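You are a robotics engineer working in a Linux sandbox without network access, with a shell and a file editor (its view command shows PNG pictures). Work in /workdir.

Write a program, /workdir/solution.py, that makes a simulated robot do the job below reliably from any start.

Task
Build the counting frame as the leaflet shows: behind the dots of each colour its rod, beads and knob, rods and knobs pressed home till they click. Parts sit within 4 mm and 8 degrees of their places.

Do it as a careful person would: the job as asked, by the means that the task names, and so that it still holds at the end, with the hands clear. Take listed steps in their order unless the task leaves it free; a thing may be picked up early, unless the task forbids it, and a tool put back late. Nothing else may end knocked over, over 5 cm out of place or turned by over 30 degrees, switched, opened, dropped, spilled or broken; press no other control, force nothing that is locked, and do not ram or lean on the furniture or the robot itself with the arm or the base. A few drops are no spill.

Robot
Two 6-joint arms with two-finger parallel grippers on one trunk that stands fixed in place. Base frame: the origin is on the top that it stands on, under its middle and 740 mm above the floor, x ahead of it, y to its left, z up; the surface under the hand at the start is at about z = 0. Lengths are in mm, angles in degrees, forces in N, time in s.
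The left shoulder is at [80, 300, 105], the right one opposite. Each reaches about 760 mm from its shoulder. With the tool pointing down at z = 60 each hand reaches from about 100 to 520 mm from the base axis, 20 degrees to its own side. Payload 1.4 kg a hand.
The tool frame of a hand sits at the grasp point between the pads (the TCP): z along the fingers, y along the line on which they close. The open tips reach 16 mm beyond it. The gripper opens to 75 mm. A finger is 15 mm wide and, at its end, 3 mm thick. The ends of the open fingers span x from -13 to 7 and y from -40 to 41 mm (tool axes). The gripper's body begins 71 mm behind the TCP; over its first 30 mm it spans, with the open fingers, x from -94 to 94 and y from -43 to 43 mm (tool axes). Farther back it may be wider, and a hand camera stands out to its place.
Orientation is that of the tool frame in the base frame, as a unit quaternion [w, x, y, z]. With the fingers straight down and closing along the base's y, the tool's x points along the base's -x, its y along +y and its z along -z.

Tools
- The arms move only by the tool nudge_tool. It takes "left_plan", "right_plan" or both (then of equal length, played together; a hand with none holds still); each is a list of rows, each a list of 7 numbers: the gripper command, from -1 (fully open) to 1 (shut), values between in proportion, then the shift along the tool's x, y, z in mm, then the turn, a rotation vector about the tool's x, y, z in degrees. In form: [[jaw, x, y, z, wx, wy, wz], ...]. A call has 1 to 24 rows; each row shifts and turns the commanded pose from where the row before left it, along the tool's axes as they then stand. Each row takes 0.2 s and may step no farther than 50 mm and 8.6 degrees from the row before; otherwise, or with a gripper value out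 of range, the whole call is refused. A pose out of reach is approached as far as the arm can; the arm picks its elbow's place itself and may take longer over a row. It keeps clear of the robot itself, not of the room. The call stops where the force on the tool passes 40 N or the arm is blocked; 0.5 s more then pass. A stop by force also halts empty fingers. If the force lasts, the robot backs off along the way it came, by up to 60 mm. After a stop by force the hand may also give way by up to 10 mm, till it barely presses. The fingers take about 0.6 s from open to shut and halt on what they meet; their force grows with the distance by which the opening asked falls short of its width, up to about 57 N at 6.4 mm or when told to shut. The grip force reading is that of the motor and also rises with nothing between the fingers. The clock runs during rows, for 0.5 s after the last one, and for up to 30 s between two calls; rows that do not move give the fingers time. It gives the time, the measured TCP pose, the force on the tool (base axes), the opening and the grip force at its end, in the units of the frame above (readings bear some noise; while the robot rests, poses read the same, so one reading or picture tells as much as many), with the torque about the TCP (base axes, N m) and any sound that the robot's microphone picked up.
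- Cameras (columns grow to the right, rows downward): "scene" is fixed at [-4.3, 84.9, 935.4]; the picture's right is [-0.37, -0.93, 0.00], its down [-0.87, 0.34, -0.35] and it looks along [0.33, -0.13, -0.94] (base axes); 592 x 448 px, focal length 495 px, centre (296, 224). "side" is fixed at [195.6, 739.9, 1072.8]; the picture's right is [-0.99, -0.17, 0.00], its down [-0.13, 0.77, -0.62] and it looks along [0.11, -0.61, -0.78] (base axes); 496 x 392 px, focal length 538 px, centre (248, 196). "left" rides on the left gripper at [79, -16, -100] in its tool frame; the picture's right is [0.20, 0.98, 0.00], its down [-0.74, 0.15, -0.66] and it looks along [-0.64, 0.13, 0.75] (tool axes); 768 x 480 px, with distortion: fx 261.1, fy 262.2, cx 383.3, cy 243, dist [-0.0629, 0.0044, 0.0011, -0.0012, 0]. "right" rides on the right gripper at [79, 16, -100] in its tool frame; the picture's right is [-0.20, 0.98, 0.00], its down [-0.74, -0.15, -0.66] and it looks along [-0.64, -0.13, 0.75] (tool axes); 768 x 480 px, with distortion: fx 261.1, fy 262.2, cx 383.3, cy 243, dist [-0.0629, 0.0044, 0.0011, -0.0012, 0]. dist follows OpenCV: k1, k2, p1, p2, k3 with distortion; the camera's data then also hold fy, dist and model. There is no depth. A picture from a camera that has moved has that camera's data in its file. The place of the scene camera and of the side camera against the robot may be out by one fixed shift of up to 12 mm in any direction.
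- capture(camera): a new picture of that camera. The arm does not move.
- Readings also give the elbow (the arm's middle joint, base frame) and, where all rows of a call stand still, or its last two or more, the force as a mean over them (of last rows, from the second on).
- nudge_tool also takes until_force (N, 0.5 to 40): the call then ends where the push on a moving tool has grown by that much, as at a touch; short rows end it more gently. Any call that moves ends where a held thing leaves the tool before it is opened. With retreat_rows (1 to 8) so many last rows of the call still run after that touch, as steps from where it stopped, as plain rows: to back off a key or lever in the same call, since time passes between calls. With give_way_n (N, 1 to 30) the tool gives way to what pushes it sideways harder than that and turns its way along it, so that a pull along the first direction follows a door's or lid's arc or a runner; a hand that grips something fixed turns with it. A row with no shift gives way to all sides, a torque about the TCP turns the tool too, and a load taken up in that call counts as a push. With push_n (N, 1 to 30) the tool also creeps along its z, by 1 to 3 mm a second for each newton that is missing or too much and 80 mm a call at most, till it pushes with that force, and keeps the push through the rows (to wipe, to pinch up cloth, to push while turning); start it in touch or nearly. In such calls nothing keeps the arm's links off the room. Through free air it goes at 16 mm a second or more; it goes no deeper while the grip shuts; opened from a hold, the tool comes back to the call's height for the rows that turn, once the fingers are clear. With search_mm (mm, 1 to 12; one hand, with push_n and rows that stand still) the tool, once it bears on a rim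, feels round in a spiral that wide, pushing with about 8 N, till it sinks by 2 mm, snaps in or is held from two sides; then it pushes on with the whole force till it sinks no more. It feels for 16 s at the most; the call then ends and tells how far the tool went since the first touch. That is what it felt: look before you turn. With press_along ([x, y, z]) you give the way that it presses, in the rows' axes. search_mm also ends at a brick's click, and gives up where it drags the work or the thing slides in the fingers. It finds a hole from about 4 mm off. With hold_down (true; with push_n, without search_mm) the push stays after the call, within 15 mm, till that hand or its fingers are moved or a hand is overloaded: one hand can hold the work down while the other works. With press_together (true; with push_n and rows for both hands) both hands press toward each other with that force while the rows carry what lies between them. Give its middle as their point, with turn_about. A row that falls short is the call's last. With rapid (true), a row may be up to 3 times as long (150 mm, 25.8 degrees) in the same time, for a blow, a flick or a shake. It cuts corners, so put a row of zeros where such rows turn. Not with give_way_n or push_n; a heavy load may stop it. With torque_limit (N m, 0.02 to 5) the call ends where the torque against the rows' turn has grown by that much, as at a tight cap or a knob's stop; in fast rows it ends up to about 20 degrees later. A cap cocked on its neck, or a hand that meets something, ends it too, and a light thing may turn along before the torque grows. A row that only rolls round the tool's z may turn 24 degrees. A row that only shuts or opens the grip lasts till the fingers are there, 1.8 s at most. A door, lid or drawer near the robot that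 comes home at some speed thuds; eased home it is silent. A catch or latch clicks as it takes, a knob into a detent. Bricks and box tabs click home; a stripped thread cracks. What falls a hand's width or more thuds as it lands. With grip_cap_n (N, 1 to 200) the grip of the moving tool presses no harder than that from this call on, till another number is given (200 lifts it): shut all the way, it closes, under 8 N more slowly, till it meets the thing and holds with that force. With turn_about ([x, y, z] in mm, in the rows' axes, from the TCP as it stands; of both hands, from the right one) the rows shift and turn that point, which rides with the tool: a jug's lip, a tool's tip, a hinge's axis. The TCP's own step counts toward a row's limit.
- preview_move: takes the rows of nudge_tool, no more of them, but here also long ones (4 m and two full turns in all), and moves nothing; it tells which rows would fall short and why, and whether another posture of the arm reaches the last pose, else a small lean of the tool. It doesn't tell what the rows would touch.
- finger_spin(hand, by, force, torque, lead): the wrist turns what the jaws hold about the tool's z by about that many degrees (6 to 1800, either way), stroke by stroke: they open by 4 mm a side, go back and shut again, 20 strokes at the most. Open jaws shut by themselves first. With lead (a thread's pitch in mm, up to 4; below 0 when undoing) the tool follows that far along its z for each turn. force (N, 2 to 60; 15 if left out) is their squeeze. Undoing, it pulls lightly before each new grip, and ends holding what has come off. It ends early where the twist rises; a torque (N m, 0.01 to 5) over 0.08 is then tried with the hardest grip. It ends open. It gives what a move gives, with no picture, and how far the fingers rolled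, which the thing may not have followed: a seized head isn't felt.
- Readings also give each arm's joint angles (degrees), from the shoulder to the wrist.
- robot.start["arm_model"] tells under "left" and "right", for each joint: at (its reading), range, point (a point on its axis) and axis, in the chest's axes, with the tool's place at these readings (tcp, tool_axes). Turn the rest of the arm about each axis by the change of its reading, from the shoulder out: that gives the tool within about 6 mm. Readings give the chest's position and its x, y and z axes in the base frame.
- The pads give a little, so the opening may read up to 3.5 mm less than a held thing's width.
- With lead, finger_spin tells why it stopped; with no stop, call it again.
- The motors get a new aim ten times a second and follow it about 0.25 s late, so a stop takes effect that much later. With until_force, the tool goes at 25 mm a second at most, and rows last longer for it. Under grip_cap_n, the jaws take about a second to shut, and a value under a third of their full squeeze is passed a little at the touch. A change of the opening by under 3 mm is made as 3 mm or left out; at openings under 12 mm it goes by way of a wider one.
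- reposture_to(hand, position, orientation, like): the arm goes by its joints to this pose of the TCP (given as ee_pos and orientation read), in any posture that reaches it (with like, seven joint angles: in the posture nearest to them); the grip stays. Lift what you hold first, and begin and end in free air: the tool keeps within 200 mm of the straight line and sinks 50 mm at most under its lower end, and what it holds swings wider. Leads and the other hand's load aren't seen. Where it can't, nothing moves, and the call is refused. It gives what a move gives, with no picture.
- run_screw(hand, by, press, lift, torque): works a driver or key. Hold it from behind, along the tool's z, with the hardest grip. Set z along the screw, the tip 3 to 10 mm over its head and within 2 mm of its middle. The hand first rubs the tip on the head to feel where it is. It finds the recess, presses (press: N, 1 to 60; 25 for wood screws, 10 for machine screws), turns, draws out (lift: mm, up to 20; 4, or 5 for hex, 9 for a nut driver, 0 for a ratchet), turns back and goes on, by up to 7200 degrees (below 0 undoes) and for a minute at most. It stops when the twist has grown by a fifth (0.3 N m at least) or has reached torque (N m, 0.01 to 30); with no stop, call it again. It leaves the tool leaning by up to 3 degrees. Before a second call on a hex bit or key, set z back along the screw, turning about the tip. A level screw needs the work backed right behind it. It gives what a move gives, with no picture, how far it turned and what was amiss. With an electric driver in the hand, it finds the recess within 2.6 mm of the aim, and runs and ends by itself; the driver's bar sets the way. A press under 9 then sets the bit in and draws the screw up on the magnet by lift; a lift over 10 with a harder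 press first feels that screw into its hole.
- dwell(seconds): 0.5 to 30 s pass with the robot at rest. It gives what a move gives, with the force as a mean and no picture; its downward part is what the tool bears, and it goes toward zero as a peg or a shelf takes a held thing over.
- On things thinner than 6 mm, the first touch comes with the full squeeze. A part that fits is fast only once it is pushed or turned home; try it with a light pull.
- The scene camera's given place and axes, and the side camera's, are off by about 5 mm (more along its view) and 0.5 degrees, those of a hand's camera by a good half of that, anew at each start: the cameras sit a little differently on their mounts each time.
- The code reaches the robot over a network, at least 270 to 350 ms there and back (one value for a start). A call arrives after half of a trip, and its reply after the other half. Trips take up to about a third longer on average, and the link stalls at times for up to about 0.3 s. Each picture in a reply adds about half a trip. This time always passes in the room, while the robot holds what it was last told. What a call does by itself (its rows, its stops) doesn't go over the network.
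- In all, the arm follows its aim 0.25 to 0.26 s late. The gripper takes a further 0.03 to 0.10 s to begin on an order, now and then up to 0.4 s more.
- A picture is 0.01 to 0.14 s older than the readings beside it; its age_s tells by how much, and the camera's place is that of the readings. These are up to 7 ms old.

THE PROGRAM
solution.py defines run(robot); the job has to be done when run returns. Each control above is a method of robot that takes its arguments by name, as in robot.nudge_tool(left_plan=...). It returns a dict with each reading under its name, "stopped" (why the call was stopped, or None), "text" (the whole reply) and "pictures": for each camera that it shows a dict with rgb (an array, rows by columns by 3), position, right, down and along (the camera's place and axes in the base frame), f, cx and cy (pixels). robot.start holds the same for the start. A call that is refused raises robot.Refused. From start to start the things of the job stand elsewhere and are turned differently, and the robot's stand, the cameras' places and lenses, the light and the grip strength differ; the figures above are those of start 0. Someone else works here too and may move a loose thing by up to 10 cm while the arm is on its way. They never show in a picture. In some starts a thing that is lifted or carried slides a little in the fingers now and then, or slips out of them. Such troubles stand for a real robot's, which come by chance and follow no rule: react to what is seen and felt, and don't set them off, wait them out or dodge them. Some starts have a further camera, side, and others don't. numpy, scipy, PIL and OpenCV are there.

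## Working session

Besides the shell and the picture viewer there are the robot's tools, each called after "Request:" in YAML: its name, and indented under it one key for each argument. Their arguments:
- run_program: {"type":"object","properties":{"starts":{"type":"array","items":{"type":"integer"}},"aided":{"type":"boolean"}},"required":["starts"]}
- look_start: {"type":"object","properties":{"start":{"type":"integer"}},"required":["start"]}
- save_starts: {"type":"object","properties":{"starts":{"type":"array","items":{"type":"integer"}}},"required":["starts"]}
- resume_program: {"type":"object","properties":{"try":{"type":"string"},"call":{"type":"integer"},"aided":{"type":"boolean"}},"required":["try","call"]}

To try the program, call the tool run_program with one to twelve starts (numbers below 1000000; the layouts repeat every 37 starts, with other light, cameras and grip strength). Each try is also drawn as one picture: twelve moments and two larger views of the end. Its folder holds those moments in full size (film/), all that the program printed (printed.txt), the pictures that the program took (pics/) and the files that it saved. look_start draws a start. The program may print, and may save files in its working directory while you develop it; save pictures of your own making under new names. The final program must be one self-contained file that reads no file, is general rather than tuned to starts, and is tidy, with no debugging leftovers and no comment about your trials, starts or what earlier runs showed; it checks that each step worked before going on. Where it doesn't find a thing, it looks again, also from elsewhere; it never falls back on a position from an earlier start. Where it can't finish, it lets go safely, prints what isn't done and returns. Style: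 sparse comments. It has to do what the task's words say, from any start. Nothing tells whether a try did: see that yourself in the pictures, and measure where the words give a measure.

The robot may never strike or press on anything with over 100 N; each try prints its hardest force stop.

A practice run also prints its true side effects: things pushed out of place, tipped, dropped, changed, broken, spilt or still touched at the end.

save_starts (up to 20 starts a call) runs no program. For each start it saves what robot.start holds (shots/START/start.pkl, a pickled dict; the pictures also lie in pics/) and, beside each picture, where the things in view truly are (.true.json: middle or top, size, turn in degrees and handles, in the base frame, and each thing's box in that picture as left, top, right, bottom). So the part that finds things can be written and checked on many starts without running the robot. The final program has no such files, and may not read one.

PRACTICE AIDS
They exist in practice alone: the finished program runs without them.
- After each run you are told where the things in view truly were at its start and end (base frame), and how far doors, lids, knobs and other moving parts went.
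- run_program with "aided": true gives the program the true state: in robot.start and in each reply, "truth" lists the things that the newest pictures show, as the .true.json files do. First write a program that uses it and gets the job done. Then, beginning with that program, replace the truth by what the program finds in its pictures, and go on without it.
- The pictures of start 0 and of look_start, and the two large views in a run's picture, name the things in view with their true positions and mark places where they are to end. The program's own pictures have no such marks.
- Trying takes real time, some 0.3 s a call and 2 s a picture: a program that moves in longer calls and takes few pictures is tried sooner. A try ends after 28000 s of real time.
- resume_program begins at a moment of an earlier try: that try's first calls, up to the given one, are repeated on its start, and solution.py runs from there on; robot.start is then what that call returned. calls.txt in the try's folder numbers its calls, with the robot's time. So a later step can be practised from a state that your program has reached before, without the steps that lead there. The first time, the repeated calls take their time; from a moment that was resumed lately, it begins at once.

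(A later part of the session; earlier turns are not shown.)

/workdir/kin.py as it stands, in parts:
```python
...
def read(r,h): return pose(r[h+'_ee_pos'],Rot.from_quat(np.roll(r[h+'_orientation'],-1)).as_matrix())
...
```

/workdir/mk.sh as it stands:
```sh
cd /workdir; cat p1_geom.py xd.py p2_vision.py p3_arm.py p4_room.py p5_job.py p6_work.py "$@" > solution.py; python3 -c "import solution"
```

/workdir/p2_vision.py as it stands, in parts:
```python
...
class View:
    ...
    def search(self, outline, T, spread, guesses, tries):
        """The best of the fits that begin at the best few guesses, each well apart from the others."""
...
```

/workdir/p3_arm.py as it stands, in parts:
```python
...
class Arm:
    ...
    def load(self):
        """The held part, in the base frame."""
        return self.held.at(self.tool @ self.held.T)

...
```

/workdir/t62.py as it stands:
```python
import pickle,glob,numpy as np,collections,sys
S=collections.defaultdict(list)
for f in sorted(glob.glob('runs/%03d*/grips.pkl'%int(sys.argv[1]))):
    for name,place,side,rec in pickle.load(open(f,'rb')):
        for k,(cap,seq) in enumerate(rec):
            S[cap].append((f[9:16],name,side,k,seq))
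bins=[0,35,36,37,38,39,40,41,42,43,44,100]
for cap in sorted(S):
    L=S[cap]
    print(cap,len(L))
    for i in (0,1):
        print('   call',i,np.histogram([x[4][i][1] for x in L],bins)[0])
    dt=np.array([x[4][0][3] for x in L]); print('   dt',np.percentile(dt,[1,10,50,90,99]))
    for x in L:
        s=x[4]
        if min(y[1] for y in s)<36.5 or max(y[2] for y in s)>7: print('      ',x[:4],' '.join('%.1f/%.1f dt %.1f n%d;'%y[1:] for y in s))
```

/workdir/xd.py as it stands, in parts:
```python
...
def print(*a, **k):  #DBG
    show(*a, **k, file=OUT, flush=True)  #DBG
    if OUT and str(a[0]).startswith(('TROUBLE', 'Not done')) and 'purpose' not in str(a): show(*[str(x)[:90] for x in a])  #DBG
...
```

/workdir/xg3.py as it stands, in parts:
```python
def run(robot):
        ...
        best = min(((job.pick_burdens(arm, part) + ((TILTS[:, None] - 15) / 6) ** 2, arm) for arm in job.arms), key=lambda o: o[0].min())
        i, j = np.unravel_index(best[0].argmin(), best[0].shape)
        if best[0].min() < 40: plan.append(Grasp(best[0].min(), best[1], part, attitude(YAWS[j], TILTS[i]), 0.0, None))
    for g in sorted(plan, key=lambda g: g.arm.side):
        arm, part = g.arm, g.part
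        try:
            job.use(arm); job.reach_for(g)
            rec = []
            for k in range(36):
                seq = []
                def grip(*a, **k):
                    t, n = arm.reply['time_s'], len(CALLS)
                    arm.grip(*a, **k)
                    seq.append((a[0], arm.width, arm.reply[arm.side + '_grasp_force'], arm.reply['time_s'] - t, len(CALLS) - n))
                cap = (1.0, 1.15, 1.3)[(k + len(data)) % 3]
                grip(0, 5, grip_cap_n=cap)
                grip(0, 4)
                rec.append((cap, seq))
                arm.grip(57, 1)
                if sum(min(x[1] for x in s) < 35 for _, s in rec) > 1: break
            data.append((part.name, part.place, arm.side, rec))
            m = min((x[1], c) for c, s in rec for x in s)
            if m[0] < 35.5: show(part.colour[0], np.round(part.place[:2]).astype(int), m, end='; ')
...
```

```bash
cd /workdir && cat > t64.py <<'EOF'
import glob,re,collections,numpy as np
rows=[]
for f in sorted(glob.glob('runs/*/debug.txt')):
    run=int(f[5:8])
    t=open(f).read()
    if 'purpose' in t: continue
    for b in t.split('\n== ')[1:]:
        h=b.split('\n')[0]
        if ' bead ' not in h or h.startswith('UP'): continue
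        m=re.search(r'\nshut .* w (\S+) g (\S+)',b)
        if not m: continue
        rest=b[m.end():]
        tr=re.search(r'TROUBLE (.*)',rest)
        held=re.search(r'held \[(.*?)\]',rest)
        rows.append((float(m.group(1)),float(m.group(2)),run,f[9:16],tr and tr.group(1)[:60],held and held.group(1)))
print(len(rows))
bins=[0,36,38,39,40,40.5,41,41.5,42,42.5,43,44,50]
for a,b in zip(bins,bins[1:]):
    L=[r for r in rows if a<=r[0]<b]
    H=np.array([[float(x) for x in r[5].split()] for r in L if r[5]] or [[0,0,0]])
    print(a,b,len(L),'trouble',sum(bool(r[4]) for r in L),'slide z',np.percentile(H[:,2],[10,50,90]).round(1),[(r[2],r[4][4:44]) for r in L if r[4]][:6])
EOF
python3 t64.py
```

```text
494
0 36 29 trouble 3 slide z [-2.7 -1.   0.3] [(30, 'blue bead does not go on its rod 1594.1 '), (32, 'yellow bead has left the hand 1060.5 100'), (36, 'blue bead is not on its rod 1625.5 178')]
36 38 100 trouble 3 slide z [-2.2 -0.8  0.3] [(23, 'oom to fit the blue bead 1243.7 145'), (30, 'green bead does not go on its rod 1657.3'), (30, 'blue bead does not go on its rod 1289.9 ')]
38 39 73 trouble 2 slide z [-1.6 -0.3  0.9] [(23, 'oom to fit the yellow bead 846.3 83'), (36, 'oom to approach 1139.0 120')]
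39 40 106 trouble 14 slide z [-1.7 -0.4  0.7] [(31, 'red bead does not go on its rod 684.6 53'), (31, 'board is not where it was 1115.4 105'), (32, 'fingers missed the green bead 950.9 88'), (32, 'fingers missed the green bead 1166.0 114'), (32, 'left arm was stopped: stopped in row 5 ('), (32, 'yellow bead has left the hand 1400.0 128')]
40 40.5 75 trouble 6 slide z [-1.7 -0.4  1. ] [(30, 'left arm cannot reach there 1246.4 140'), (30, 'green bead does not go on its rod 1410.7'), (32, 'green bead has left the hand 1306.0 142'), (32, 'left arm was stopped: stopped in row 16 '), (36, 'blue bead does not go on its rod 1773.1 '), (36, 'yellow bead does not go on its rod 964.0')]
40.5 41 55 trouble 2 slide z [-1.6 -0.6  0.9] [(32, 'fingers missed the yellow bead 927.4 84'), (36, 'right arm was stopped: stopped in row 11')]
41 41.5 34 trouble 7 slide z [-2.  -0.8  0.5] [(30, 'blue bead does not go on its rod 1091.8 '), (31, 'right arm was stopped: stopped in row 10'), (31, 'ellow bead is to be seen 1258.6 117'), (31, 'board is not where it was 880.1 77'), (31, 'board is not where it was 995.4 91'), (31, 'right arm was stopped: stopped in row 22')]
41.5 42 9 trouble 3 slide z [-1.9 -1.   0.3] [(31, 'right arm was stopped: stopped in row 12'), (31, 'right arm was stopped: stopped in row 17'), (31, 'board is not where it was 1517.5 163')]
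42 42.5 1 trouble 0 slide z [0.8 0.8 0.8] []
42.5 43 0 trouble 0 slide z [0. 0. 0.] []
43 44 2 trouble 1 slide z [-1.7  0.1  1.9] [(31, 'right arm was stopped: stopped in row 10')]
44 50 10 trouble 4 slide z [-2.  -1.5  1.1] [(31, 'left arm was stopped: stopped in row 6 ('), (31, 'ellow bead is within reach 840.7 67'), (31, 'right arm was stopped: stopped in row 10'), (38, 'left arm was stopped: stopped in row 6 (')]
```

```bash
cd /workdir && sed -i 's/cap = (1.0, 1.15, 1.3)/cap = (1.6, 2.0, 1.6)/' xg3.py && sh mk.sh xg3.py
```

```text
(no output)
```

Request:
run_program:
  starts: [12,14,16,19,26,30]
  aided: true

```text
start 12: the program ran to its end; ended at 2193 s after 1069 calls; force stops 0; side effects: count bead yellow1 broken; count bead green2 broken; picture: runs/049_start12/film.png
truly, at the start (base frame, mm): counting frame base middle [268.0, -151.0, 18.0], turned -159.0 degrees; red dough bead middle [314.0, 146.0, 22.0], turned 96.0 degrees; yellow dough bead middle [271.0, -346.0, 22.0], turned 133.0 degrees; yellow dough bead middle [169.0, 128.0, 22.0], turned -76.0 degrees; green dough bead middle [243.0, 134.0, 22.0], turned -170.0 degrees; green dough bead middle [389.0, 152.0, 22.0], turned -29.0 degrees; green dough bead middle [270.0, -425.0, 22.0], turned 102.0 degrees; blue dough bead middle [174.0, 45.0, 22.0], turned -123.0 degrees; blue dough bead middle [252.0, 51.0, 22.0], turned 18.0 degrees; blue dough bead middle [395.0, 71.0, 22.0], turned 159.0 degrees; blue dough bead middle [322.0, 63.0, 22.0], turned -60.0 degrees; red rod middle [479.0, -423.0, 43.0], turned -94.0 degrees; red knob middle [342.0, -431.0, 20.0], turned -94.0 degrees; yellow rod middle [485.0, -327.0, 60.0], turned -94.0 degrees; yellow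 knob middle [413.0, -355.0, 20.0], turned -94.0 degrees; green rod middle [476.0, -471.0, 77.0], turned -94.0 degrees
truly, at the end (base frame, mm): counting frame base middle [268.0, -151.0, 18.0], turned -159.0 degrees; red dough bead middle [313.0, 147.0, 22.0], turned 86.0 degrees; yellow dough bead middle [270.0, -348.0, 22.0], turned 146.0 degrees; yellow dough bead middle [169.0, 97.0, 22.0], turned -75.0 degrees; green dough bead middle [242.0, 134.0, 22.0], turned -170.0 degrees; green dough bead middle [388.0, 154.0, 22.0], turned -34.0 degrees; green dough bead middle [270.0, -423.0, 22.0], turned 106.0 degrees; blue dough bead middle [172.0, 46.0, 22.0], turned -134.0 degrees; blue dough bead middle [253.0, 51.0, 22.0], turned 10.0 degrees; blue dough bead middle [396.0, 74.0, 22.0], turned 152.0 degrees; blue dough bead middle [323.0, 65.0, 22.0], turned -54.0 degrees; red rod middle [479.0, -423.0, 43.0], turned -94.0 degrees; red knob middle [342.0, -431.0, 20.0], turned -94.0 degrees; yellow rod middle [485.0, -327.0, 60.0], turned -94.0 degrees; yellow knob middle [413.0, -355.0, 20.0], turned -94.0 degrees; green rod middle [476.0, -471.0, 77.0], turned -94.0 degrees
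g [394 148] (29.0, 2.0); b [327  59] (34.6, 2.0); T the yellow bead is not where i; y [ 271 -349] (31.0, 1.6);

start 14: the program ran to its end; ended at 2372 s after 1157 calls; force stops 0; side effects: count bead green2 broken; picture: runs/049_start14/film.png
truly, at the start (base frame, mm): counting frame base middle [273.0, -15.0, 18.0], turned -169.0 degrees; red dough bead middle [387.0, 297.0, 22.0], turned 90.0 degrees; yellow dough bead middle [212.0, -287.0, 22.0], turned 137.0 degrees; yellow dough bead middle [241.0, 295.0, 22.0], turned -82.0 degrees; green dough bead middle [315.0, 293.0, 22.0], turned -176.0 degrees; green dough bead middle [462.0, 294.0, 22.0], turned -35.0 degrees; green dough bead middle [216.0, -366.0, 22.0], turned 106.0 degrees; blue dough bead middle [237.0, 213.0, 22.0], turned -129.0 degrees; blue dough bead middle [315.0, 210.0, 22.0], turned 12.0 degrees; blue dough bead middle [459.0, 213.0, 22.0], turned 153.0 degrees; blue dough bead middle [385.0, 214.0, 22.0], turned -66.0 degrees; red rod middle [425.0, -353.0, 43.0], turned -90.0 degrees; red knob middle [288.0, -368.0, 20.0], turned -90.0 degrees; yellow rod middle [425.0, -257.0, 60.0], turned -90.0 degrees; yellow knob middle [355.0, -288.0, 20.0], turned -90.0 degrees; green rod middle [425.0, -399.0, 77.0], turned -90.0 degrees
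truly, at the end (base frame, mm): counting frame base middle [273.0, -15.0, 18.0], turned -169.0 degrees; red dough bead middle [388.0, 297.0, 22.0], turned 87.0 degrees; yellow dough bead middle [211.0, -287.0, 22.0], turned 135.0 degrees; yellow dough bead middle [241.0, 296.0, 22.0], turned -74.0 degrees; green dough bead middle [315.0, 293.0, 22.0], turned -164.0 degrees; green dough bead middle [464.0, 295.0, 22.0], turned -42.0 degrees; green dough bead middle [215.0, -365.0, 22.0], turned 95.0 degrees; blue dough bead middle [237.0, 213.0, 22.0], turned -132.0 degrees; blue dough bead middle [314.0, 211.0, 22.0], turned 15.0 degrees; blue dough bead middle [459.0, 210.0, 22.0], turned 155.0 degrees; blue dough bead middle [386.0, 217.0, 22.0], turned -55.0 degrees; red rod middle [425.0, -353.0, 43.0], turned -90.0 degrees; red knob middle [288.0, -368.0, 20.0], turned -90.0 degrees; yellow rod middle [425.0, -257.0, 60.0], turned -90.0 degrees; yellow knob middle [355.0, -288.0, 20.0], turned -90.0 degrees; green rod middle [425.0, -401.0, 77.0], turned -90.0 degrees
g [325 292] (33.9, 1.6); g [472 291] (32.8, 2.0);

start 16: the program ran to its end; ended at 2390 s after 1212 calls; force stops 0; side effects: count bead green3 broken; picture: runs/049_start16/film.png
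truly, at the start (base frame, mm): counting frame base middle [226.0, -38.0, 18.0], turned -22.0 degrees; red dough bead middle [359.0, 271.0, 22.0], turned 80.0 degrees; yellow dough bead middle [182.0, -288.0, 22.0], turned 139.0 degrees; yellow dough bead middle [214.0, 294.0, 22.0], turned -92.0 degrees; green dough bead middle [286.0, 279.0, 22.0], turned 174.0 degrees; green dough bead middle [432.0, 255.0, 22.0], turned -45.0 degrees; green dough bead middle [189.0, -367.0, 22.0], turned 108.0 degrees; blue dough bead middle [196.0, 214.0, 22.0], turned -139.0 degrees; blue dough bead middle [272.0, 197.0, 22.0], turned 2.0 degrees; blue dough bead middle [415.0, 176.0, 22.0], turned 143.0 degrees; blue dough bead middle [343.0, 189.0, 22.0], turned -76.0 degrees; red rod middle [397.0, -344.0, 43.0], turned -88.0 degrees; red knob middle [261.0, -365.0, 20.0], turned -88.0 degrees; yellow rod middle [394.0, -248.0, 60.0], turned -88.0 degrees; yellow knob middle [325.0, -283.0, 20.0], turned -88.0 degrees; green rod middle [399.0, -392.0, 77.0], turned -88.0 degrees
truly, at the end (base frame, mm): counting frame base middle [226.0, -38.0, 18.0], turned -22.0 degrees; red dough bead middle [339.0, 247.0, 22.0], turned 85.0 degrees; yellow dough bead middle [182.0, -289.0, 22.0], turned 134.0 degrees; yellow dough bead middle [214.0, 294.0, 22.0], turned -85.0 degrees; green dough bead middle [286.0, 278.0, 22.0], turned 165.0 degrees; green dough bead middle [433.0, 255.0, 22.0], turned -55.0 degrees; green dough bead middle [189.0, -366.0, 22.0], turned 106.0 degrees; blue dough bead middle [196.0, 215.0, 22.0], turned -144.0 degrees; blue dough bead middle [273.0, 197.0, 22.0], turned 10.0 degrees; blue dough bead middle [414.0, 178.0, 22.0], turned 145.0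 degrees; blue dough bead middle [343.0, 188.0, 22.0], turned -65.0 degrees; red rod middle [397.0, -344.0, 43.0], turned -88.0 degrees; red knob middle [261.0, -365.0, 20.0], turned -88.0 degrees; yellow rod middle [394.0, -248.0, 60.0], turned -88.0 degrees; yellow knob middle [325.0, -283.0, 20.0], turned -88.0 degrees; green rod middle [399.0, -392.0, 77.0], turned -88.0 degrees
b [331 191] (34.7, 1.6); g [ 181 -367] (32.4, 1.6);

start 19: the program ran to its end; ended at 2032 s after 988 calls; force stops 0; side effects: count bead yellow1 broken; picture: runs/049_start19/film.png
truly, at the start (base frame, mm): counting frame base middle [365.0, -32.0, 18.0], turned -102.0 degrees; red dough bead middle [415.0, 289.0, 22.0], turned 90.0 degrees; yellow dough bead middle [253.0, -277.0, 22.0], turned 137.0 degrees; yellow dough bead middle [268.0, 287.0, 22.0], turned -82.0 degrees; green dough bead middle [342.0, 285.0, 22.0], turned -176.0 degrees; green dough bead middle [490.0, 286.0, 22.0], turned -35.0 degrees; green dough bead middle [257.0, -356.0, 22.0], turned 106.0 degrees; blue dough bead middle [264.0, 204.0, 22.0], turned -129.0 degrees; blue dough bead middle [343.0, 202.0, 22.0], turned 12.0 degrees; blue dough bead middle [487.0, 205.0, 22.0], turned 153.0 degrees; blue dough bead middle [413.0, 206.0, 22.0], turned -66.0 degrees; red rod middle [465.0, -342.0, 43.0], turned -90.0 degrees; red knob middle [328.0, -357.0, 20.0], turned -90.0 degrees; yellow rod middle [466.0, -246.0, 60.0], turned -90.0 degrees; yellow knob middle [396.0, -278.0, 20.0], turned -90.0 degrees; green knob middle [331.0, -280.0, 20.0], turned -90.0 degrees
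truly, at the end (base frame, mm): counting frame base middle [365.0, -32.0, 18.0], turned -102.0 degrees; red dough bead middle [413.0, 290.0, 22.0], turned 95.0 degrees; yellow dough bead middle [253.0, -277.0, 22.0], turned 128.0 degrees; yellow dough bead middle [270.0, 287.0, 22.0], turned -79.0 degrees; green dough bead middle [342.0, 289.0, 22.0], turned -165.0 degrees; green dough bead middle [490.0, 289.0, 22.0], turned -45.0 degrees; green dough bead middle [257.0, -354.0, 22.0], turned 94.0 degrees; blue dough bead middle [292.0, 191.0, 22.0], turned -129.0 degrees; blue dough bead middle [343.0, 200.0, 22.0], turned 24.0 degrees; blue dough bead middle [486.0, 205.0, 22.0], turned 154.0 degrees; blue dough bead middle [415.0, 211.0, 22.0], turned -55.0 degrees; red rod middle [465.0, -342.0, 43.0], turned -90.0 degrees; red knob middle [328.0, -357.0, 20.0], turned -90.0 degrees; yellow rod middle [466.0, -246.0, 60.0], turned -90.0 degrees; yellow knob middle [396.0, -278.0, 20.0], turned -90.0 degrees; green rod middle [465.0, -390.0, 77.0], turned -90.0 degrees
r [425 293] (34.8, 2.0); y [280 290] (33.6, 1.6); T the blue bead is not where it ; y [ 268 -277] (30.0, 1.6);

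start 26: the program ran to its end; ended at 2206 s after 1057 calls; force stops 0; side effects: count bead green3 broken; picture: runs/049_start26/film.png
truly, at the start (base frame, mm): counting frame base middle [245.0, -51.0, 18.0], turned -135.0 degrees; red dough bead middle [334.0, 279.0, 22.0], turned 96.0 degrees; yellow dough bead middle [275.0, -265.0, 22.0], turned 137.0 degrees; yellow dough bead middle [188.0, 263.0, 22.0], turned -76.0 degrees; green dough bead middle [262.0, 268.0, 22.0], turned -170.0 degrees; green dough bead middle [409.0, 284.0, 22.0], turned -29.0 degrees; green dough bead middle [279.0, -344.0, 22.0], turned 106.0 degrees; blue dough bead middle [192.0, 180.0, 22.0], turned -123.0 degrees; blue dough bead middle [270.0, 185.0, 22.0], turned 18.0 degrees; blue dough bead middle [413.0, 202.0, 22.0], turned 159.0 degrees; blue dough bead middle [340.0, 196.0, 22.0], turned -60.0 degrees; red rod middle [488.0, -329.0, 43.0], turned -90.0 degrees; red knob middle [351.0, -345.0, 20.0], turned -90.0 degrees; yellow rod middle [488.0, -233.0, 60.0], turned -90.0 degrees; yellow knob middle [418.0, -265.0, 20.0], turned -90.0 degrees; green knob middle [353.0, -268.0, 20.0], turned -90.0 degrees
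truly, at the end (base frame, mm): counting frame base middle [245.0, -51.0, 18.0], turned -135.0 degrees; red dough bead middle [335.0, 278.0, 22.0], turned 106.0 degrees; yellow dough bead middle [293.0, -288.0, 22.0], turned 137.0 degrees; yellow dough bead middle [187.0, 264.0, 22.0], turned -84.0 degrees; green dough bead middle [262.0, 268.0, 22.0], turned -165.0 degrees; green dough bead middle [409.0, 283.0, 22.0], turned -32.0 degrees; green dough bead middle [280.0, -343.0, 22.0], turned 95.0 degrees; blue dough bead middle [192.0, 182.0, 22.0], turned -114.0 degrees; blue dough bead middle [269.0, 185.0, 22.0], turned 16.0 degrees; blue dough bead middle [412.0, 203.0, 22.0], turned 156.0 degrees; blue dough bead middle [339.0, 198.0, 22.0], turned -64.0 degrees; red rod middle [488.0, -329.0, 43.0], turned -90.0 degrees; red knob middle [351.0, -345.0, 20.0], turned -90.0 degrees; yellow rod middle [488.0, -233.0, 60.0], turned -90.0 degrees; yellow knob middle [418.0, -265.0, 20.0], turned -90.0 degrees; green rod middle [488.0, -377.0, 77.0], turned -90.0 degrees
T the yellow bead is not where i; g [ 271 -347] (29.0, 1.6);

start 30: the program ran to its end; ended at 2459 s after 1225 calls; force stops 0; side effects: count bead green2 broken; picture: runs/049_start30/film.png
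truly, at the start (base frame, mm): counting frame base middle [252.0, -143.0, 18.0], turned -91.0 degrees; red dough bead middle [315.0, 166.0, 22.0], turned 91.0 degrees; yellow dough bead middle [220.0, -374.0, 22.0], turned 138.0 degrees; yellow dough bead middle [168.0, 162.0, 22.0], turned -81.0 degrees; green dough bead middle [242.0, 161.0, 22.0], turned -175.0 degrees; green dough bead middle [390.0, 164.0, 22.0], turned -34.0 degrees; green dough bead middle [226.0, -452.0, 22.0], turned 107.0 degrees; blue dough bead middle [165.0, 79.0, 22.0], turned -128.0 degrees; blue dough bead middle [244.0, 78.0, 22.0], turned 13.0 degrees; blue dough bead middle [388.0, 83.0, 22.0], turned 154.0 degrees; blue dough bead middle [314.0, 83.0, 22.0], turned -65.0 degrees; red rod middle [434.0, -432.0, 43.0], turned -89.0 degrees; red knob middle [297.0, -452.0, 20.0], turned -89.0 degrees; yellow rod middle [432.0, -336.0, 60.0], turned -89.0 degrees; yellow knob middle [362.0, -370.0, 20.0], turned -89.0 degrees; green rod middle [435.0, -480.0, 77.0], turned -89.0 degrees
truly, at the end (base frame, mm): counting frame base middle [252.0, -143.0, 18.0], turned -91.0 degrees; red dough bead middle [314.0, 164.0, 22.0], turned 94.0 degrees; yellow dough bead middle [220.0, -373.0, 22.0], turned 133.0 degrees; yellow dough bead middle [168.0, 163.0, 22.0], turned -85.0 degrees; green dough bead middle [244.0, 164.0, 22.0], turned -165.0 degrees; green dough bead middle [388.0, 162.0, 22.0], turned -35.0 degrees; green dough bead middle [226.0, -453.0, 22.0], turned 102.0 degrees; blue dough bead middle [165.0, 75.0, 22.0], turned -135.0 degrees; blue dough bead middle [244.0, 78.0, 22.0], turned 5.0 degrees; blue dough bead middle [389.0, 84.0, 22.0], turned 160.0 degrees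; blue dough bead middle [314.0, 83.0, 22.0], turned -55.0 degrees; red rod middle [434.0, -432.0, 43.0], turned -89.0 degrees; red knob middle [297.0, -452.0, 20.0], turned -89.0 degrees; yellow rod middle [432.0, -336.0, 60.0], turned -89.0 degrees; yellow knob middle [363.0, -370.0, 20.0], turned -89.0 degrees; green rod middle [435.0, -480.0, 77.0], turned -89.0 degrees
g [385 163] (31.5, 1.6); b [164  76] (35.3, 2.0);
```

```bash
cd /workdir && python3 t62.py 49
```

```text
1.6 1300
   call 0 [  8  12  29  81  63  95 139 481 231  45 116]
   call 1 [ 10  12  30  89  63  94 138 480 230  46 108]
   dt [2.6   2.6   2.8   3.2   3.501]
       ('start12', 'green bead', 'left', 0) 36.3/4.5 dt 3.9 n1; 36.3/4.7 dt 1.6 n1;
       ('start12', 'green bead', 'left', 35) 35.3/1.2 dt 3.6 n1; 35.6/1.9 dt 1.7 n1;
       ('start12', 'blue bead', 'left', 4) 35.6/4.6 dt 3.4 n1; 35.6/4.5 dt 1.6 n1;
       ('start12', 'red bead', 'right', 3) 36.3/5.7 dt 3.2 n1; 36.3/4.6 dt 1.6 n1;
       ('start12', 'yellow bead', 'right', 20) 37.0/18.1 dt 3.4 n1; 31.0/9.9 dt 2.3 n1;
       ('start12', 'yellow bead', 'right', 23) 35.6/1.8 dt 3.2 n1; 35.6/1.9 dt 1.7 n1;
       ('start12', 'yellow bead', 'right', 26) 35.6/2.4 dt 3.2 n1; 35.6/2.1 dt 1.7 n1;
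       ('start12', 'yellow bead', 'right', 32) 35.6/1.8 dt 3.3 n1; 35.6/2.0 dt 1.6 n1;
       ('start12', 'yellow bead', 'right', 35) 35.6/2.0 dt 3.3 n1; 35.6/1.7 dt 1.6 n1;
       ('start12', 'blue bead', 'right', 11) 36.0/5.5 dt 3.2 n1; 36.0/6.0 dt 1.6 n1;
       ('start14', 'green bead', 'left', 30) 33.9/5.2 dt 3.4 n1; 33.9/4.6 dt 1.7 n1;
       ('start14', 'green bead', 'left', 12) 35.5/2.9 dt 3.3 n1; 35.5/3.2 dt 1.7 n1;
       ('start14', 'blue bead', 'left', 10) 44.5/0.7 dt 2.7 n1; 36.3/6.5 dt 2.2 n1;
       ('start16', 'green bead', 'left', 18) 40.6/8.7 dt 3.0 n1; 37.8/3.0 dt 1.6 n1;
       ('start16', 'blue bead', 'left', 34) 40.6/18.6 dt 3.3 n1; 37.8/3.6 dt 1.6 n1;
       ('start16', 'blue bead', 'left', 30) 34.7/7.7 dt 3.3 n1; 34.7/6.2 dt 1.6 n1;
       ('start16', 'blue bead', 'left', 14) 38.6/10.7 dt 3.1 n1; 37.4/5.0 dt 1.6 n1;
       ('start16', 'green bead', 'right', 30) 34.7/7.8 dt 3.1 n1; 32.4/5.4 dt 2.1 n1;
       ('start19', 'red bead', 'left', 21) 36.2/3.7 dt 3.3 n1; 36.2/4.6 dt 1.7 n1;
       ('start19', 'yellow bead', 'left', 1) 34.3/6.3 dt 3.5 n1; 33.6/5.0 dt 1.7 n1;
       ('start19', 'green bead', 'left', 15) 35.8/4.8 dt 3.3 n1; 35.8/4.6 dt 1.7 n1;
       ('start19', 'blue bead', 'left', 14) 41.0/15.3 dt 3.2 n1; 38.2/3.2 dt 1.6 n1;
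       ('start19', 'yellow bead', 'right', 8) 38.2/8.7 dt 3.1 n1; 37.2/4.3 dt 1.6 n1;
       ('start19', 'yellow bead', 'right', 25) 34.3/12.0 dt 3.5 n1; 30.0/3.7 dt 2.3 n1;
       ('start19', 'yellow bead', 'right', 26) 31.7/2.2 dt 3.2 n1; 31.7/1.7 dt 1.6 n1;
       ('start19', 'green bead', 'right', 19) 36.0/4.5 dt 3.3 n1; 36.0/4.1 dt 1.7 n1;
       ('start19', 'green bead', 'right', 21) 35.5/5.9 dt 3.5 n1; 35.5/4.5 dt 1.7 n1;
       ('start26', 'red bead', 'left', 11) 38.8/10.1 dt 3.2 n1; 37.4/3.5 dt 1.8 n1;
       ('start26', 'yellow bead', 'left', 5) 38.8/16.0 dt 3.3 n1; 36.8/3.7 dt 1.6 n1;
       ('start26', 'green bead', 'left', 3) 36.4/3.9 dt 3.4 n1; 36.4/3.5 dt 1.8 n1;
       ('start26', 'green bead', 'right', 18) 32.5/13.1 dt 3.6 n1; 29.0/5.2 dt 2.2 n1;
       ('start26', 'green bead', 'right', 19) 33.2/2.3 dt 3.3 n1; 33.2/2.0 dt 1.7 n1;
       ('start30', 'red bead', 'left', 29) 40.7/8.6 dt 3.2 n1; 38.8/4.6 dt 1.5 n1;
       ('start30', 'green bead', 'left', 29) 36.1/12.9 dt 3.5 n1; 31.5/17.6 dt 2.1 n1;
       ('start30', 'green bead', 'left', 30) 35.3/2.2 dt 3.3 n1; 35.3/2.4 dt 1.5 n1;
       ('start30', 'green bead', 'left', 32) 36.1/2.1 dt 3.2 n1; 36.1/1.7 dt 1.6 n1;
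       ('start30', 'green bead', 'left', 33) 35.3/1.8 dt 3.2 n1; 35.3/2.2 dt 1.6 n1;
       ('start30', 'green bead', 'left', 35) 35.3/2.2 dt 3.2 n1; 35.3/1.8 dt 1.7 n1;
2.0 652
   call 0 [  6   7  17 106  88  33  86 205  75   7  22]
   call 1 [  8   8  21 115  93  29  84 191  73   9  21]
   dt [2.6 2.6 2.8 3.3 3.6]
       ('start12', 'green bead', 'left', 34) 34.3/7.4 dt 3.3 n1; 29.0/10.5 dt 2.2 n1;
       ('start12', 'blue bead', 'left', 3) 34.6/6.4 dt 3.4 n1; 34.6/6.4 dt 1.6 n1;
       ('start12', 'blue bead', 'left', 18) 41.2/1.6 dt 2.8 n1; 34.6/4.9 dt 1.6 n1;
       ('start12', 'red bead', 'right', 25) 35.6/5.4 dt 3.4 n1; 35.6/5.2 dt 1.6 n1;
       ('start14', 'yellow bead', 'left', 9) 35.9/4.6 dt 3.4 n1; 35.9/4.6 dt 1.6 n1;
       ('start14', 'green bead', 'left', 14) 35.9/4.9 dt 3.5 n1; 35.9/4.3 dt 1.7 n1;
       ('start14', 'green bead', 'left', 10) 34.3/7.0 dt 3.4 n1; 33.5/5.9 dt 1.8 n1;
       ('start14', 'green bead', 'left', 13) 32.8/6.7 dt 3.6 n1; 32.8/5.2 dt 1.7 n1;
       ('start14', 'yellow bead', 'right', 11) 36.7/5.0 dt 3.4 n1; 36.3/4.0 dt 1.6 n1;
       ('start14', 'yellow bead', 'right', 29) 36.3/3.8 dt 3.4 n1; 36.3/4.0 dt 1.7 n1;
       ('start14', 'yellow bead', 'right', 32) 35.9/5.0 dt 3.4 n1; 35.9/4.6 dt 1.6 n1;
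       ('start16', 'green bead', 'right', 31) 34.3/3.6 dt 3.0 n1; 34.3/4.1 dt 1.6 n1;
       ('start19', 'red bead', 'left', 4) 36.0/5.8 dt 3.2 n1; 36.0/6.1 dt 1.7 n1;
       ('start19', 'red bead', 'left', 10) 35.0/6.7 dt 3.2 n1; 34.8/6.7 dt 1.7 n1;
       ('start19', 'yellow bead', 'left', 3) 34.3/4.4 dt 3.4 n1; 34.3/4.0 dt 1.6 n1;
       ('start19', 'green bead', 'left', 20) 36.2/3.9 dt 3.4 n1; 36.2/4.0 dt 1.7 n1;
       ('start19', 'green bead', 'left', 22) 39.6/9.6 dt 3.4 n1; 37.2/3.6 dt 1.6 n1;
       ('start19', 'blue bead', 'left', 22) 36.0/4.6 dt 3.3 n1; 36.0/4.4 dt 1.7 n1;
       ('start26', 'blue bead', 'left', 28) 36.4/3.4 dt 3.4 n1; 36.4/3.9 dt 1.7 n1;
       ('start26', 'blue bead', 'left', 9) 40.9/0.9 dt 3.7 n1; 36.4/4.5 dt 1.7 n1;
       ('start30', 'green bead', 'left', 31) 35.7/1.8 dt 3.3 n1; 35.7/2.6 dt 1.7 n1;
       ('start30', 'green bead', 'left', 34) 35.7/1.6 dt 3.2 n1; 35.7/1.7 dt 1.6 n1;
       ('start30', 'yellow bead', 'right', 3) 40.3/12.4 dt 3.3 n1; 37.2/5.4 dt 1.6 n1;
       ('start30', 'blue bead', 'right', 4) 39.5/2.6 dt 3.4 n1; 35.7/6.2 dt 1.6 n1;
       ('start30', 'blue bead', 'right', 13) 41.4/2.1 dt 2.8 n1; 35.3/4.2 dt 2.3 n1;
```

```bash
cd /workdir && cat > t65.py <<'EOF'
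import pickle,glob,numpy as np,collections,sys
S=collections.defaultdict(list)
for run in (48,49):
  for f in sorted(glob.glob('runs/%03d*/grips.pkl'%run)):
    for name,place,side,rec in pickle.load(open(f,'rb')):
        for k,(cap,seq) in enumerate(rec):
            S[f[14:16],side].append((cap,seq[1][1],seq[0][3],seq[1][2]))
edges=np.arange(33,47,0.5)
print('        ',' '.join('%3d'%e if e==int(e) else '   ' for e in edges))
for k in sorted(S):
    A=np.array(S[k]); print('%s %-5s'%k,' '.join('%3s'%(n or '.') for n in np.histogram(A[:,1],edges)[0]))
A=np.vstack([np.array(v) for v in S.values()])
print('dt vs w')
for a in np.arange(2.45,3.8,0.1):
    m=(A[:,2]>a)&(A[:,2]<a+0.1); print('%.1f     '%(a+.05),' '.join('%3s'%(n or '.') for n in np.histogram(A[m,1],edges)[0]))
print('cap')
for c in sorted(set(A[:,0])):
    m=A[:,0]==c; print('%.2f    '%c,' '.join('%3s'%(n or '.') for n in np.histogram(A[m,1],edges)[0]))
EOF
python3 t65.py
```

```text
          33      34      35      36      37      38      39      40      41      42      43      44      45      46    
12 left    .   .   1   2   1   2   1   2   4   2   4   2   1   7  10  15  36  42  11  11   .  10   6   2   .   .   .
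12 right   .   .   .   .   .   5   2   4  20  10  34  21  20  33  25  33  53  74  51  33   .  18  13  18   .   .   .
14 left    .   2   .   .   .   3   1   7  18  11  17   9   8  19  32  24 109  80  44  47   6  12  56  48   .   .   .
14 right   .   1   .   .   .   1   2   4   4   4   5   2   2   1   1   1  46  24   7   8   .   .   .   .   .   .   .
16 left    1   .   .   2   .   .   .   2  15  11   9  11   2  18  35  13 131  96  77  54   3  15  25  28   .   .   .
16 right   .   .   1   .   .   .   .   .   3   .   2   3   4  20  13   4  36  24  15  12   .   .   1   1   .   .   .
19 left    .   2   1   1   .   2   4   8  34  36  26  13   9  41  42  28  52  55  54  46   4  16  26   8   .   .   .
19 right   .   .   .   .   .   1   1   6  17   7   7   4   3  16  29   7  10  10   8   6   .   1   .   .   .   .   .
26 left    .   .   .   .   .   .   3   8  20   7   4   4   2  11  22  67  69 112 103  30  20  24  62   6   2   .   .
26 right   1   .   .   .   .   .   1   2   5   6   1   6   .   7  11   4   4   5  13   4   .   7  13   1   .   .   .
30 left    .   .   .   .   4   2   1   5   3   6  15   4   1  22  22  13 125  55  61  58   .  13  50  43   .   .   .
30 right   .   .   .   .   1   1   .   1   1   7   3   .   1  17  23  10  46  21  12  17   3  10  23  19   .   .   .
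dt vs w
2.5        .   .   .   .   .   .   .   .   .   .   .   .   .   2   3   1   .   3   1   .   .   2   2   9   .   .   .
2.6        .   .   .   .   .   .   .   .   .   1  10  14  20  96 111  40  25  44  48  41   5  59 102  86   .   .   .
2.7        .   .   .   .   .   .   1   .   .   3  13   5  13  74  91  39  25  30  69  55   8  53 139  64   2   .   .
2.8        .   .   .   1   1   .   .   4  12  31  33  11   4   6   8  29 354 252 179 131   5   6  15   8   .   .   .
2.9        .   .   .   .   .   .   .   4  16  16  15  16   1   1   3  70 254 225 136  84  17   .   5   .   .   .   .
3.0        .   .   1   .   .   .   .   .   1   2   7   4   1   3   4   5  35  26  18   9   1   .   1   1   .   .   .
3.1        .   .   .   1   .   .   .   7  13   7  14   5   3   8  15  16   9   5   2   3   .   3   4   .   .   .   .
3.2        .   .   1   1   3   3   4   8  22  15   9  13   9  10  18  11   7   2   .   2   .   2   3   1   .   .   .
3.3        2   .   .   1   2   5   3  11  26   9  10   5   .   7   8   4   2   5   1   1   .   1   3   .   .   .   .
3.4        .   2   1   1   .   6   6  11  40  19  11   5   1   .   3   3   3   3   .   .   .   .   .   .   .   .   .
3.5        .   1   .   .   .   2   .   2   3   2   .   .   1   1   1   1   3   3   .   .   .   .   1   .   .   .   .
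3.6        .   2   .   .   .   1   .   .   6   .   1   .   .   2   .   .   .   .   1   .   .   .   .   .   .   .   .
3.7        .   .   .   .   .   .   1   .   .   .   .   .   .   2   .   .   .   .   .   .   .   .   .   .   .   .   .
3.8        .   .   .   .   .   .   .   .   2   2   3   .   .   .   .   .   .   .   .   .   .   .   .   .   .   .   .
cap
1.00       .   .   1   .   .   1   .   2   4   1   5   9  10  28  31  39 123  97  98  72   4  34  81  51   1   .   .
1.15       1   1   .   .   .   .   .   3   8   6   8  10  10  37  60  29 126  91  90  72   3  34  67  35   .   .   .
1.30       .   1   .   1   2   .   1   8  17  11   9   9  13  44  61  42 102 105  95  52   6  26  49  37   1   .   .
1.60       1   2   .   1   3   9   8  22  52  37  43  20  15  79  68  70 248 232 134  96  18  28  69  39   .   .   .
2.00       .   1   2   3   1   7   7  14  63  52  62  31   5  24  45  39 118  73  39  34   5   4   9  12   .   .   .
```

```bash
cd /workdir && ls runs/045_start10 runs/047_start12; for d in runs/045_* runs/047_*; do echo $d; cat $d/printed.txt | head -c 600; echo; done; tail -32 runs/045_start10/solution.py 2>/dev/null; sed -n 200,216p runs/045_start10/calls.txt | cut -c1-250
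```

```text
runs/045_start10:
calls.txt
debug.txt
film
film.png
grips.pkl
pics
printed.txt
solution.py

runs/047_start12:
calls.txt
debug.txt
film
film.png
grips.pkl
pics
printed.txt
solution.py
runs/045_start10
T the left arm was stopped: stop; T the left arm was stopped: stop; T the left arm was stopped: stop; T the right arm was stopped: sto; 
runs/045_start12

runs/045_start14

runs/045_start16

runs/045_start20
T the left arm was stopped: stop; T the right arm was stopped: sto; 
runs/045_start26
T the left arm was stopped: stop; 
runs/047_start12

runs/047_start14
S r [397 294] 32.0; U b [325 207] 32.8; V g [ 218 -370] 32.8; 
runs/047_start16
T the yellow bead is not where it was; V g [ 182 -367] 32.8; 
runs/047_start26

        i, j = np.unravel_index(best[0].argmin(), best[0].shape)
        if best[0].min() < 40: plan.append(Grasp(best[0].min(), best[1], part, attitude(YAWS[j], TILTS[i]), 0.0, None))
    first = int(rng.integers(5))
    for g in sorted(plan, key=lambda g: g.arm.side):
        arm, part = g.arm, g.part
        try:
            job.use(arm); job.reach_for(g)
            rec = []
            pol = dict(red='S', yellow='P', green='Q', blue='R')[part.colour]
            for k in range(18):
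                seq = []
                def grip(*a, **k):
                    t, n = arm.reply['time_s'], len(CALLS)
                    arm.grip(*a, **k)
                    seq.append((a[0], arm.width, arm.reply[arm.side + '_grasp_force'], arm.reply['time_s'] - t, len(CALLS) - n))
                if pol == 'S': grip(44.3, 2, grip_cap_n=200); grip(37.5, 5)
                if pol == 'P': grip(44.3, 2, grip_cap_n=200); grip(39.3, 5)
                if pol == 'Q': grip(44.3, 2, grip_cap_n=1.3); grip(39.0, 5, grip_cap_n=1.3)
                if pol == 'R': grip(44.3, 2, grip_cap_n=4); grip(39.5, 5, grip_cap_n=4)
                if k % 3 == 0: grip(arm.opening, 3)
                rec.append(seq)
                arm.grip(57, 1)
                if sum(min(x[1] for x in s) < 35 for s in rec) > 1: break
            data.append((pol + part.name, part.place, arm.side, rec))
            m = min(x[1] for s in rec for x in s)
            if m < 35: show(pol, part.colour[0], np.round(part.place[:2]).astype(int), m, end='; ')
            arm.glide(shifted(arm.tool, 40 * UP))
        except Trouble as t:
            show('T', str(t)[:30], end='; ')
    pickle.dump(data, open('grips.pkl', 'wb'))
    for arm in job.arms:
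        with contextlib.suppress(Trouble): job.park(arm)
200 437.9 s nudge_tool
201 439.8 s nudge_tool
202 441.0 s nudge_tool
203 442.4 s nudge_tool
204 444.0 s nudge_tool
205 445.8 s nudge_tool
206 447.1 s nudge_tool
207 448.6 s nudge_tool
208 449.9 s nudge_tool
209 451.6 s nudge_tool
210 453.1 s nudge_tool
211 454.4 s nudge_tool
212 455.8 s nudge_tool
213 457.0 s nudge_tool
214 457.8 s nudge_tool
215 464.0 s nudge_tool
216 467.7 s nudge_tool
```

```bash
cd /workdir && python3 - <<'EOF'
s=open('xg3.py').read()
a=s.index("                cap = (1.6"); b=s.index("                if sum(min")
s=s[:a]+'''                grip(0, 5, grip_cap_n=pol(k)[1])
                if seq[0][3] > 3.05: grip(0, 4)
                else: seq.append(seq[0])
                if k: rec.append((pol(k), seq))
                arm.grip(pol(k + 1)[0], 1)
'''+s[b:]
s=s.replace("            for k in range(36):","            pol = lambda k: ((56, 1.3), (58, 1.3), (56, 1.0), (58, 1.0))[(k + len(data)) % 4]\n            for k in range(49):")
open('xg4.py','w').write(s)
EOF
sh mk.sh xg4.py; sed -n 16,45p xg4.py
```

```text
        if best[0].min() < 40: plan.append(Grasp(best[0].min(), best[1], part, attitude(YAWS[j], TILTS[i]), 0.0, None))
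    for g in sorted(plan, key=lambda g: g.arm.side):
        arm, part = g.arm, g.part
        try:
            job.use(arm); job.reach_for(g)
            rec = []
            pol = lambda k: ((56, 1.3), (58, 1.3), (56, 1.0), (58, 1.0))[(k + len(data)) % 4]
            for k in range(49):
                seq = []
                def grip(*a, **k):
                    t, n = arm.reply['time_s'], len(CALLS)
                    arm.grip(*a, **k)
                    seq.append((a[0], arm.width, arm.reply[arm.side + '_grasp_force'], arm.reply['time_s'] - t, len(CALLS) - n))
                grip(0, 5, grip_cap_n=pol(k)[1])
                if seq[0][3] > 3.05: grip(0, 4)
                else: seq.append(seq[0])
                if k: rec.append((pol(k), seq))
                arm.grip(pol(k + 1)[0], 1)
                if sum(min(x[1] for x in s) < 35 for _, s in rec) > 1: break
            data.append((part.name, part.place, arm.side, rec))
            m = min((x[1], c) for c, s in rec for x in s)
            if m[0] < 35.5: show(part.colour[0], np.round(part.place[:2]).astype(int), m, end='; ')
            arm.glide(shifted(arm.tool, 40 * UP))
        except Trouble as t:
            show('T', str(t)[:30], end='; ')
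    pickle.dump(data, open('grips.pkl', 'wb'))
    for arm in job.arms:
        with contextlib.suppress(Trouble): job.park(arm)
```

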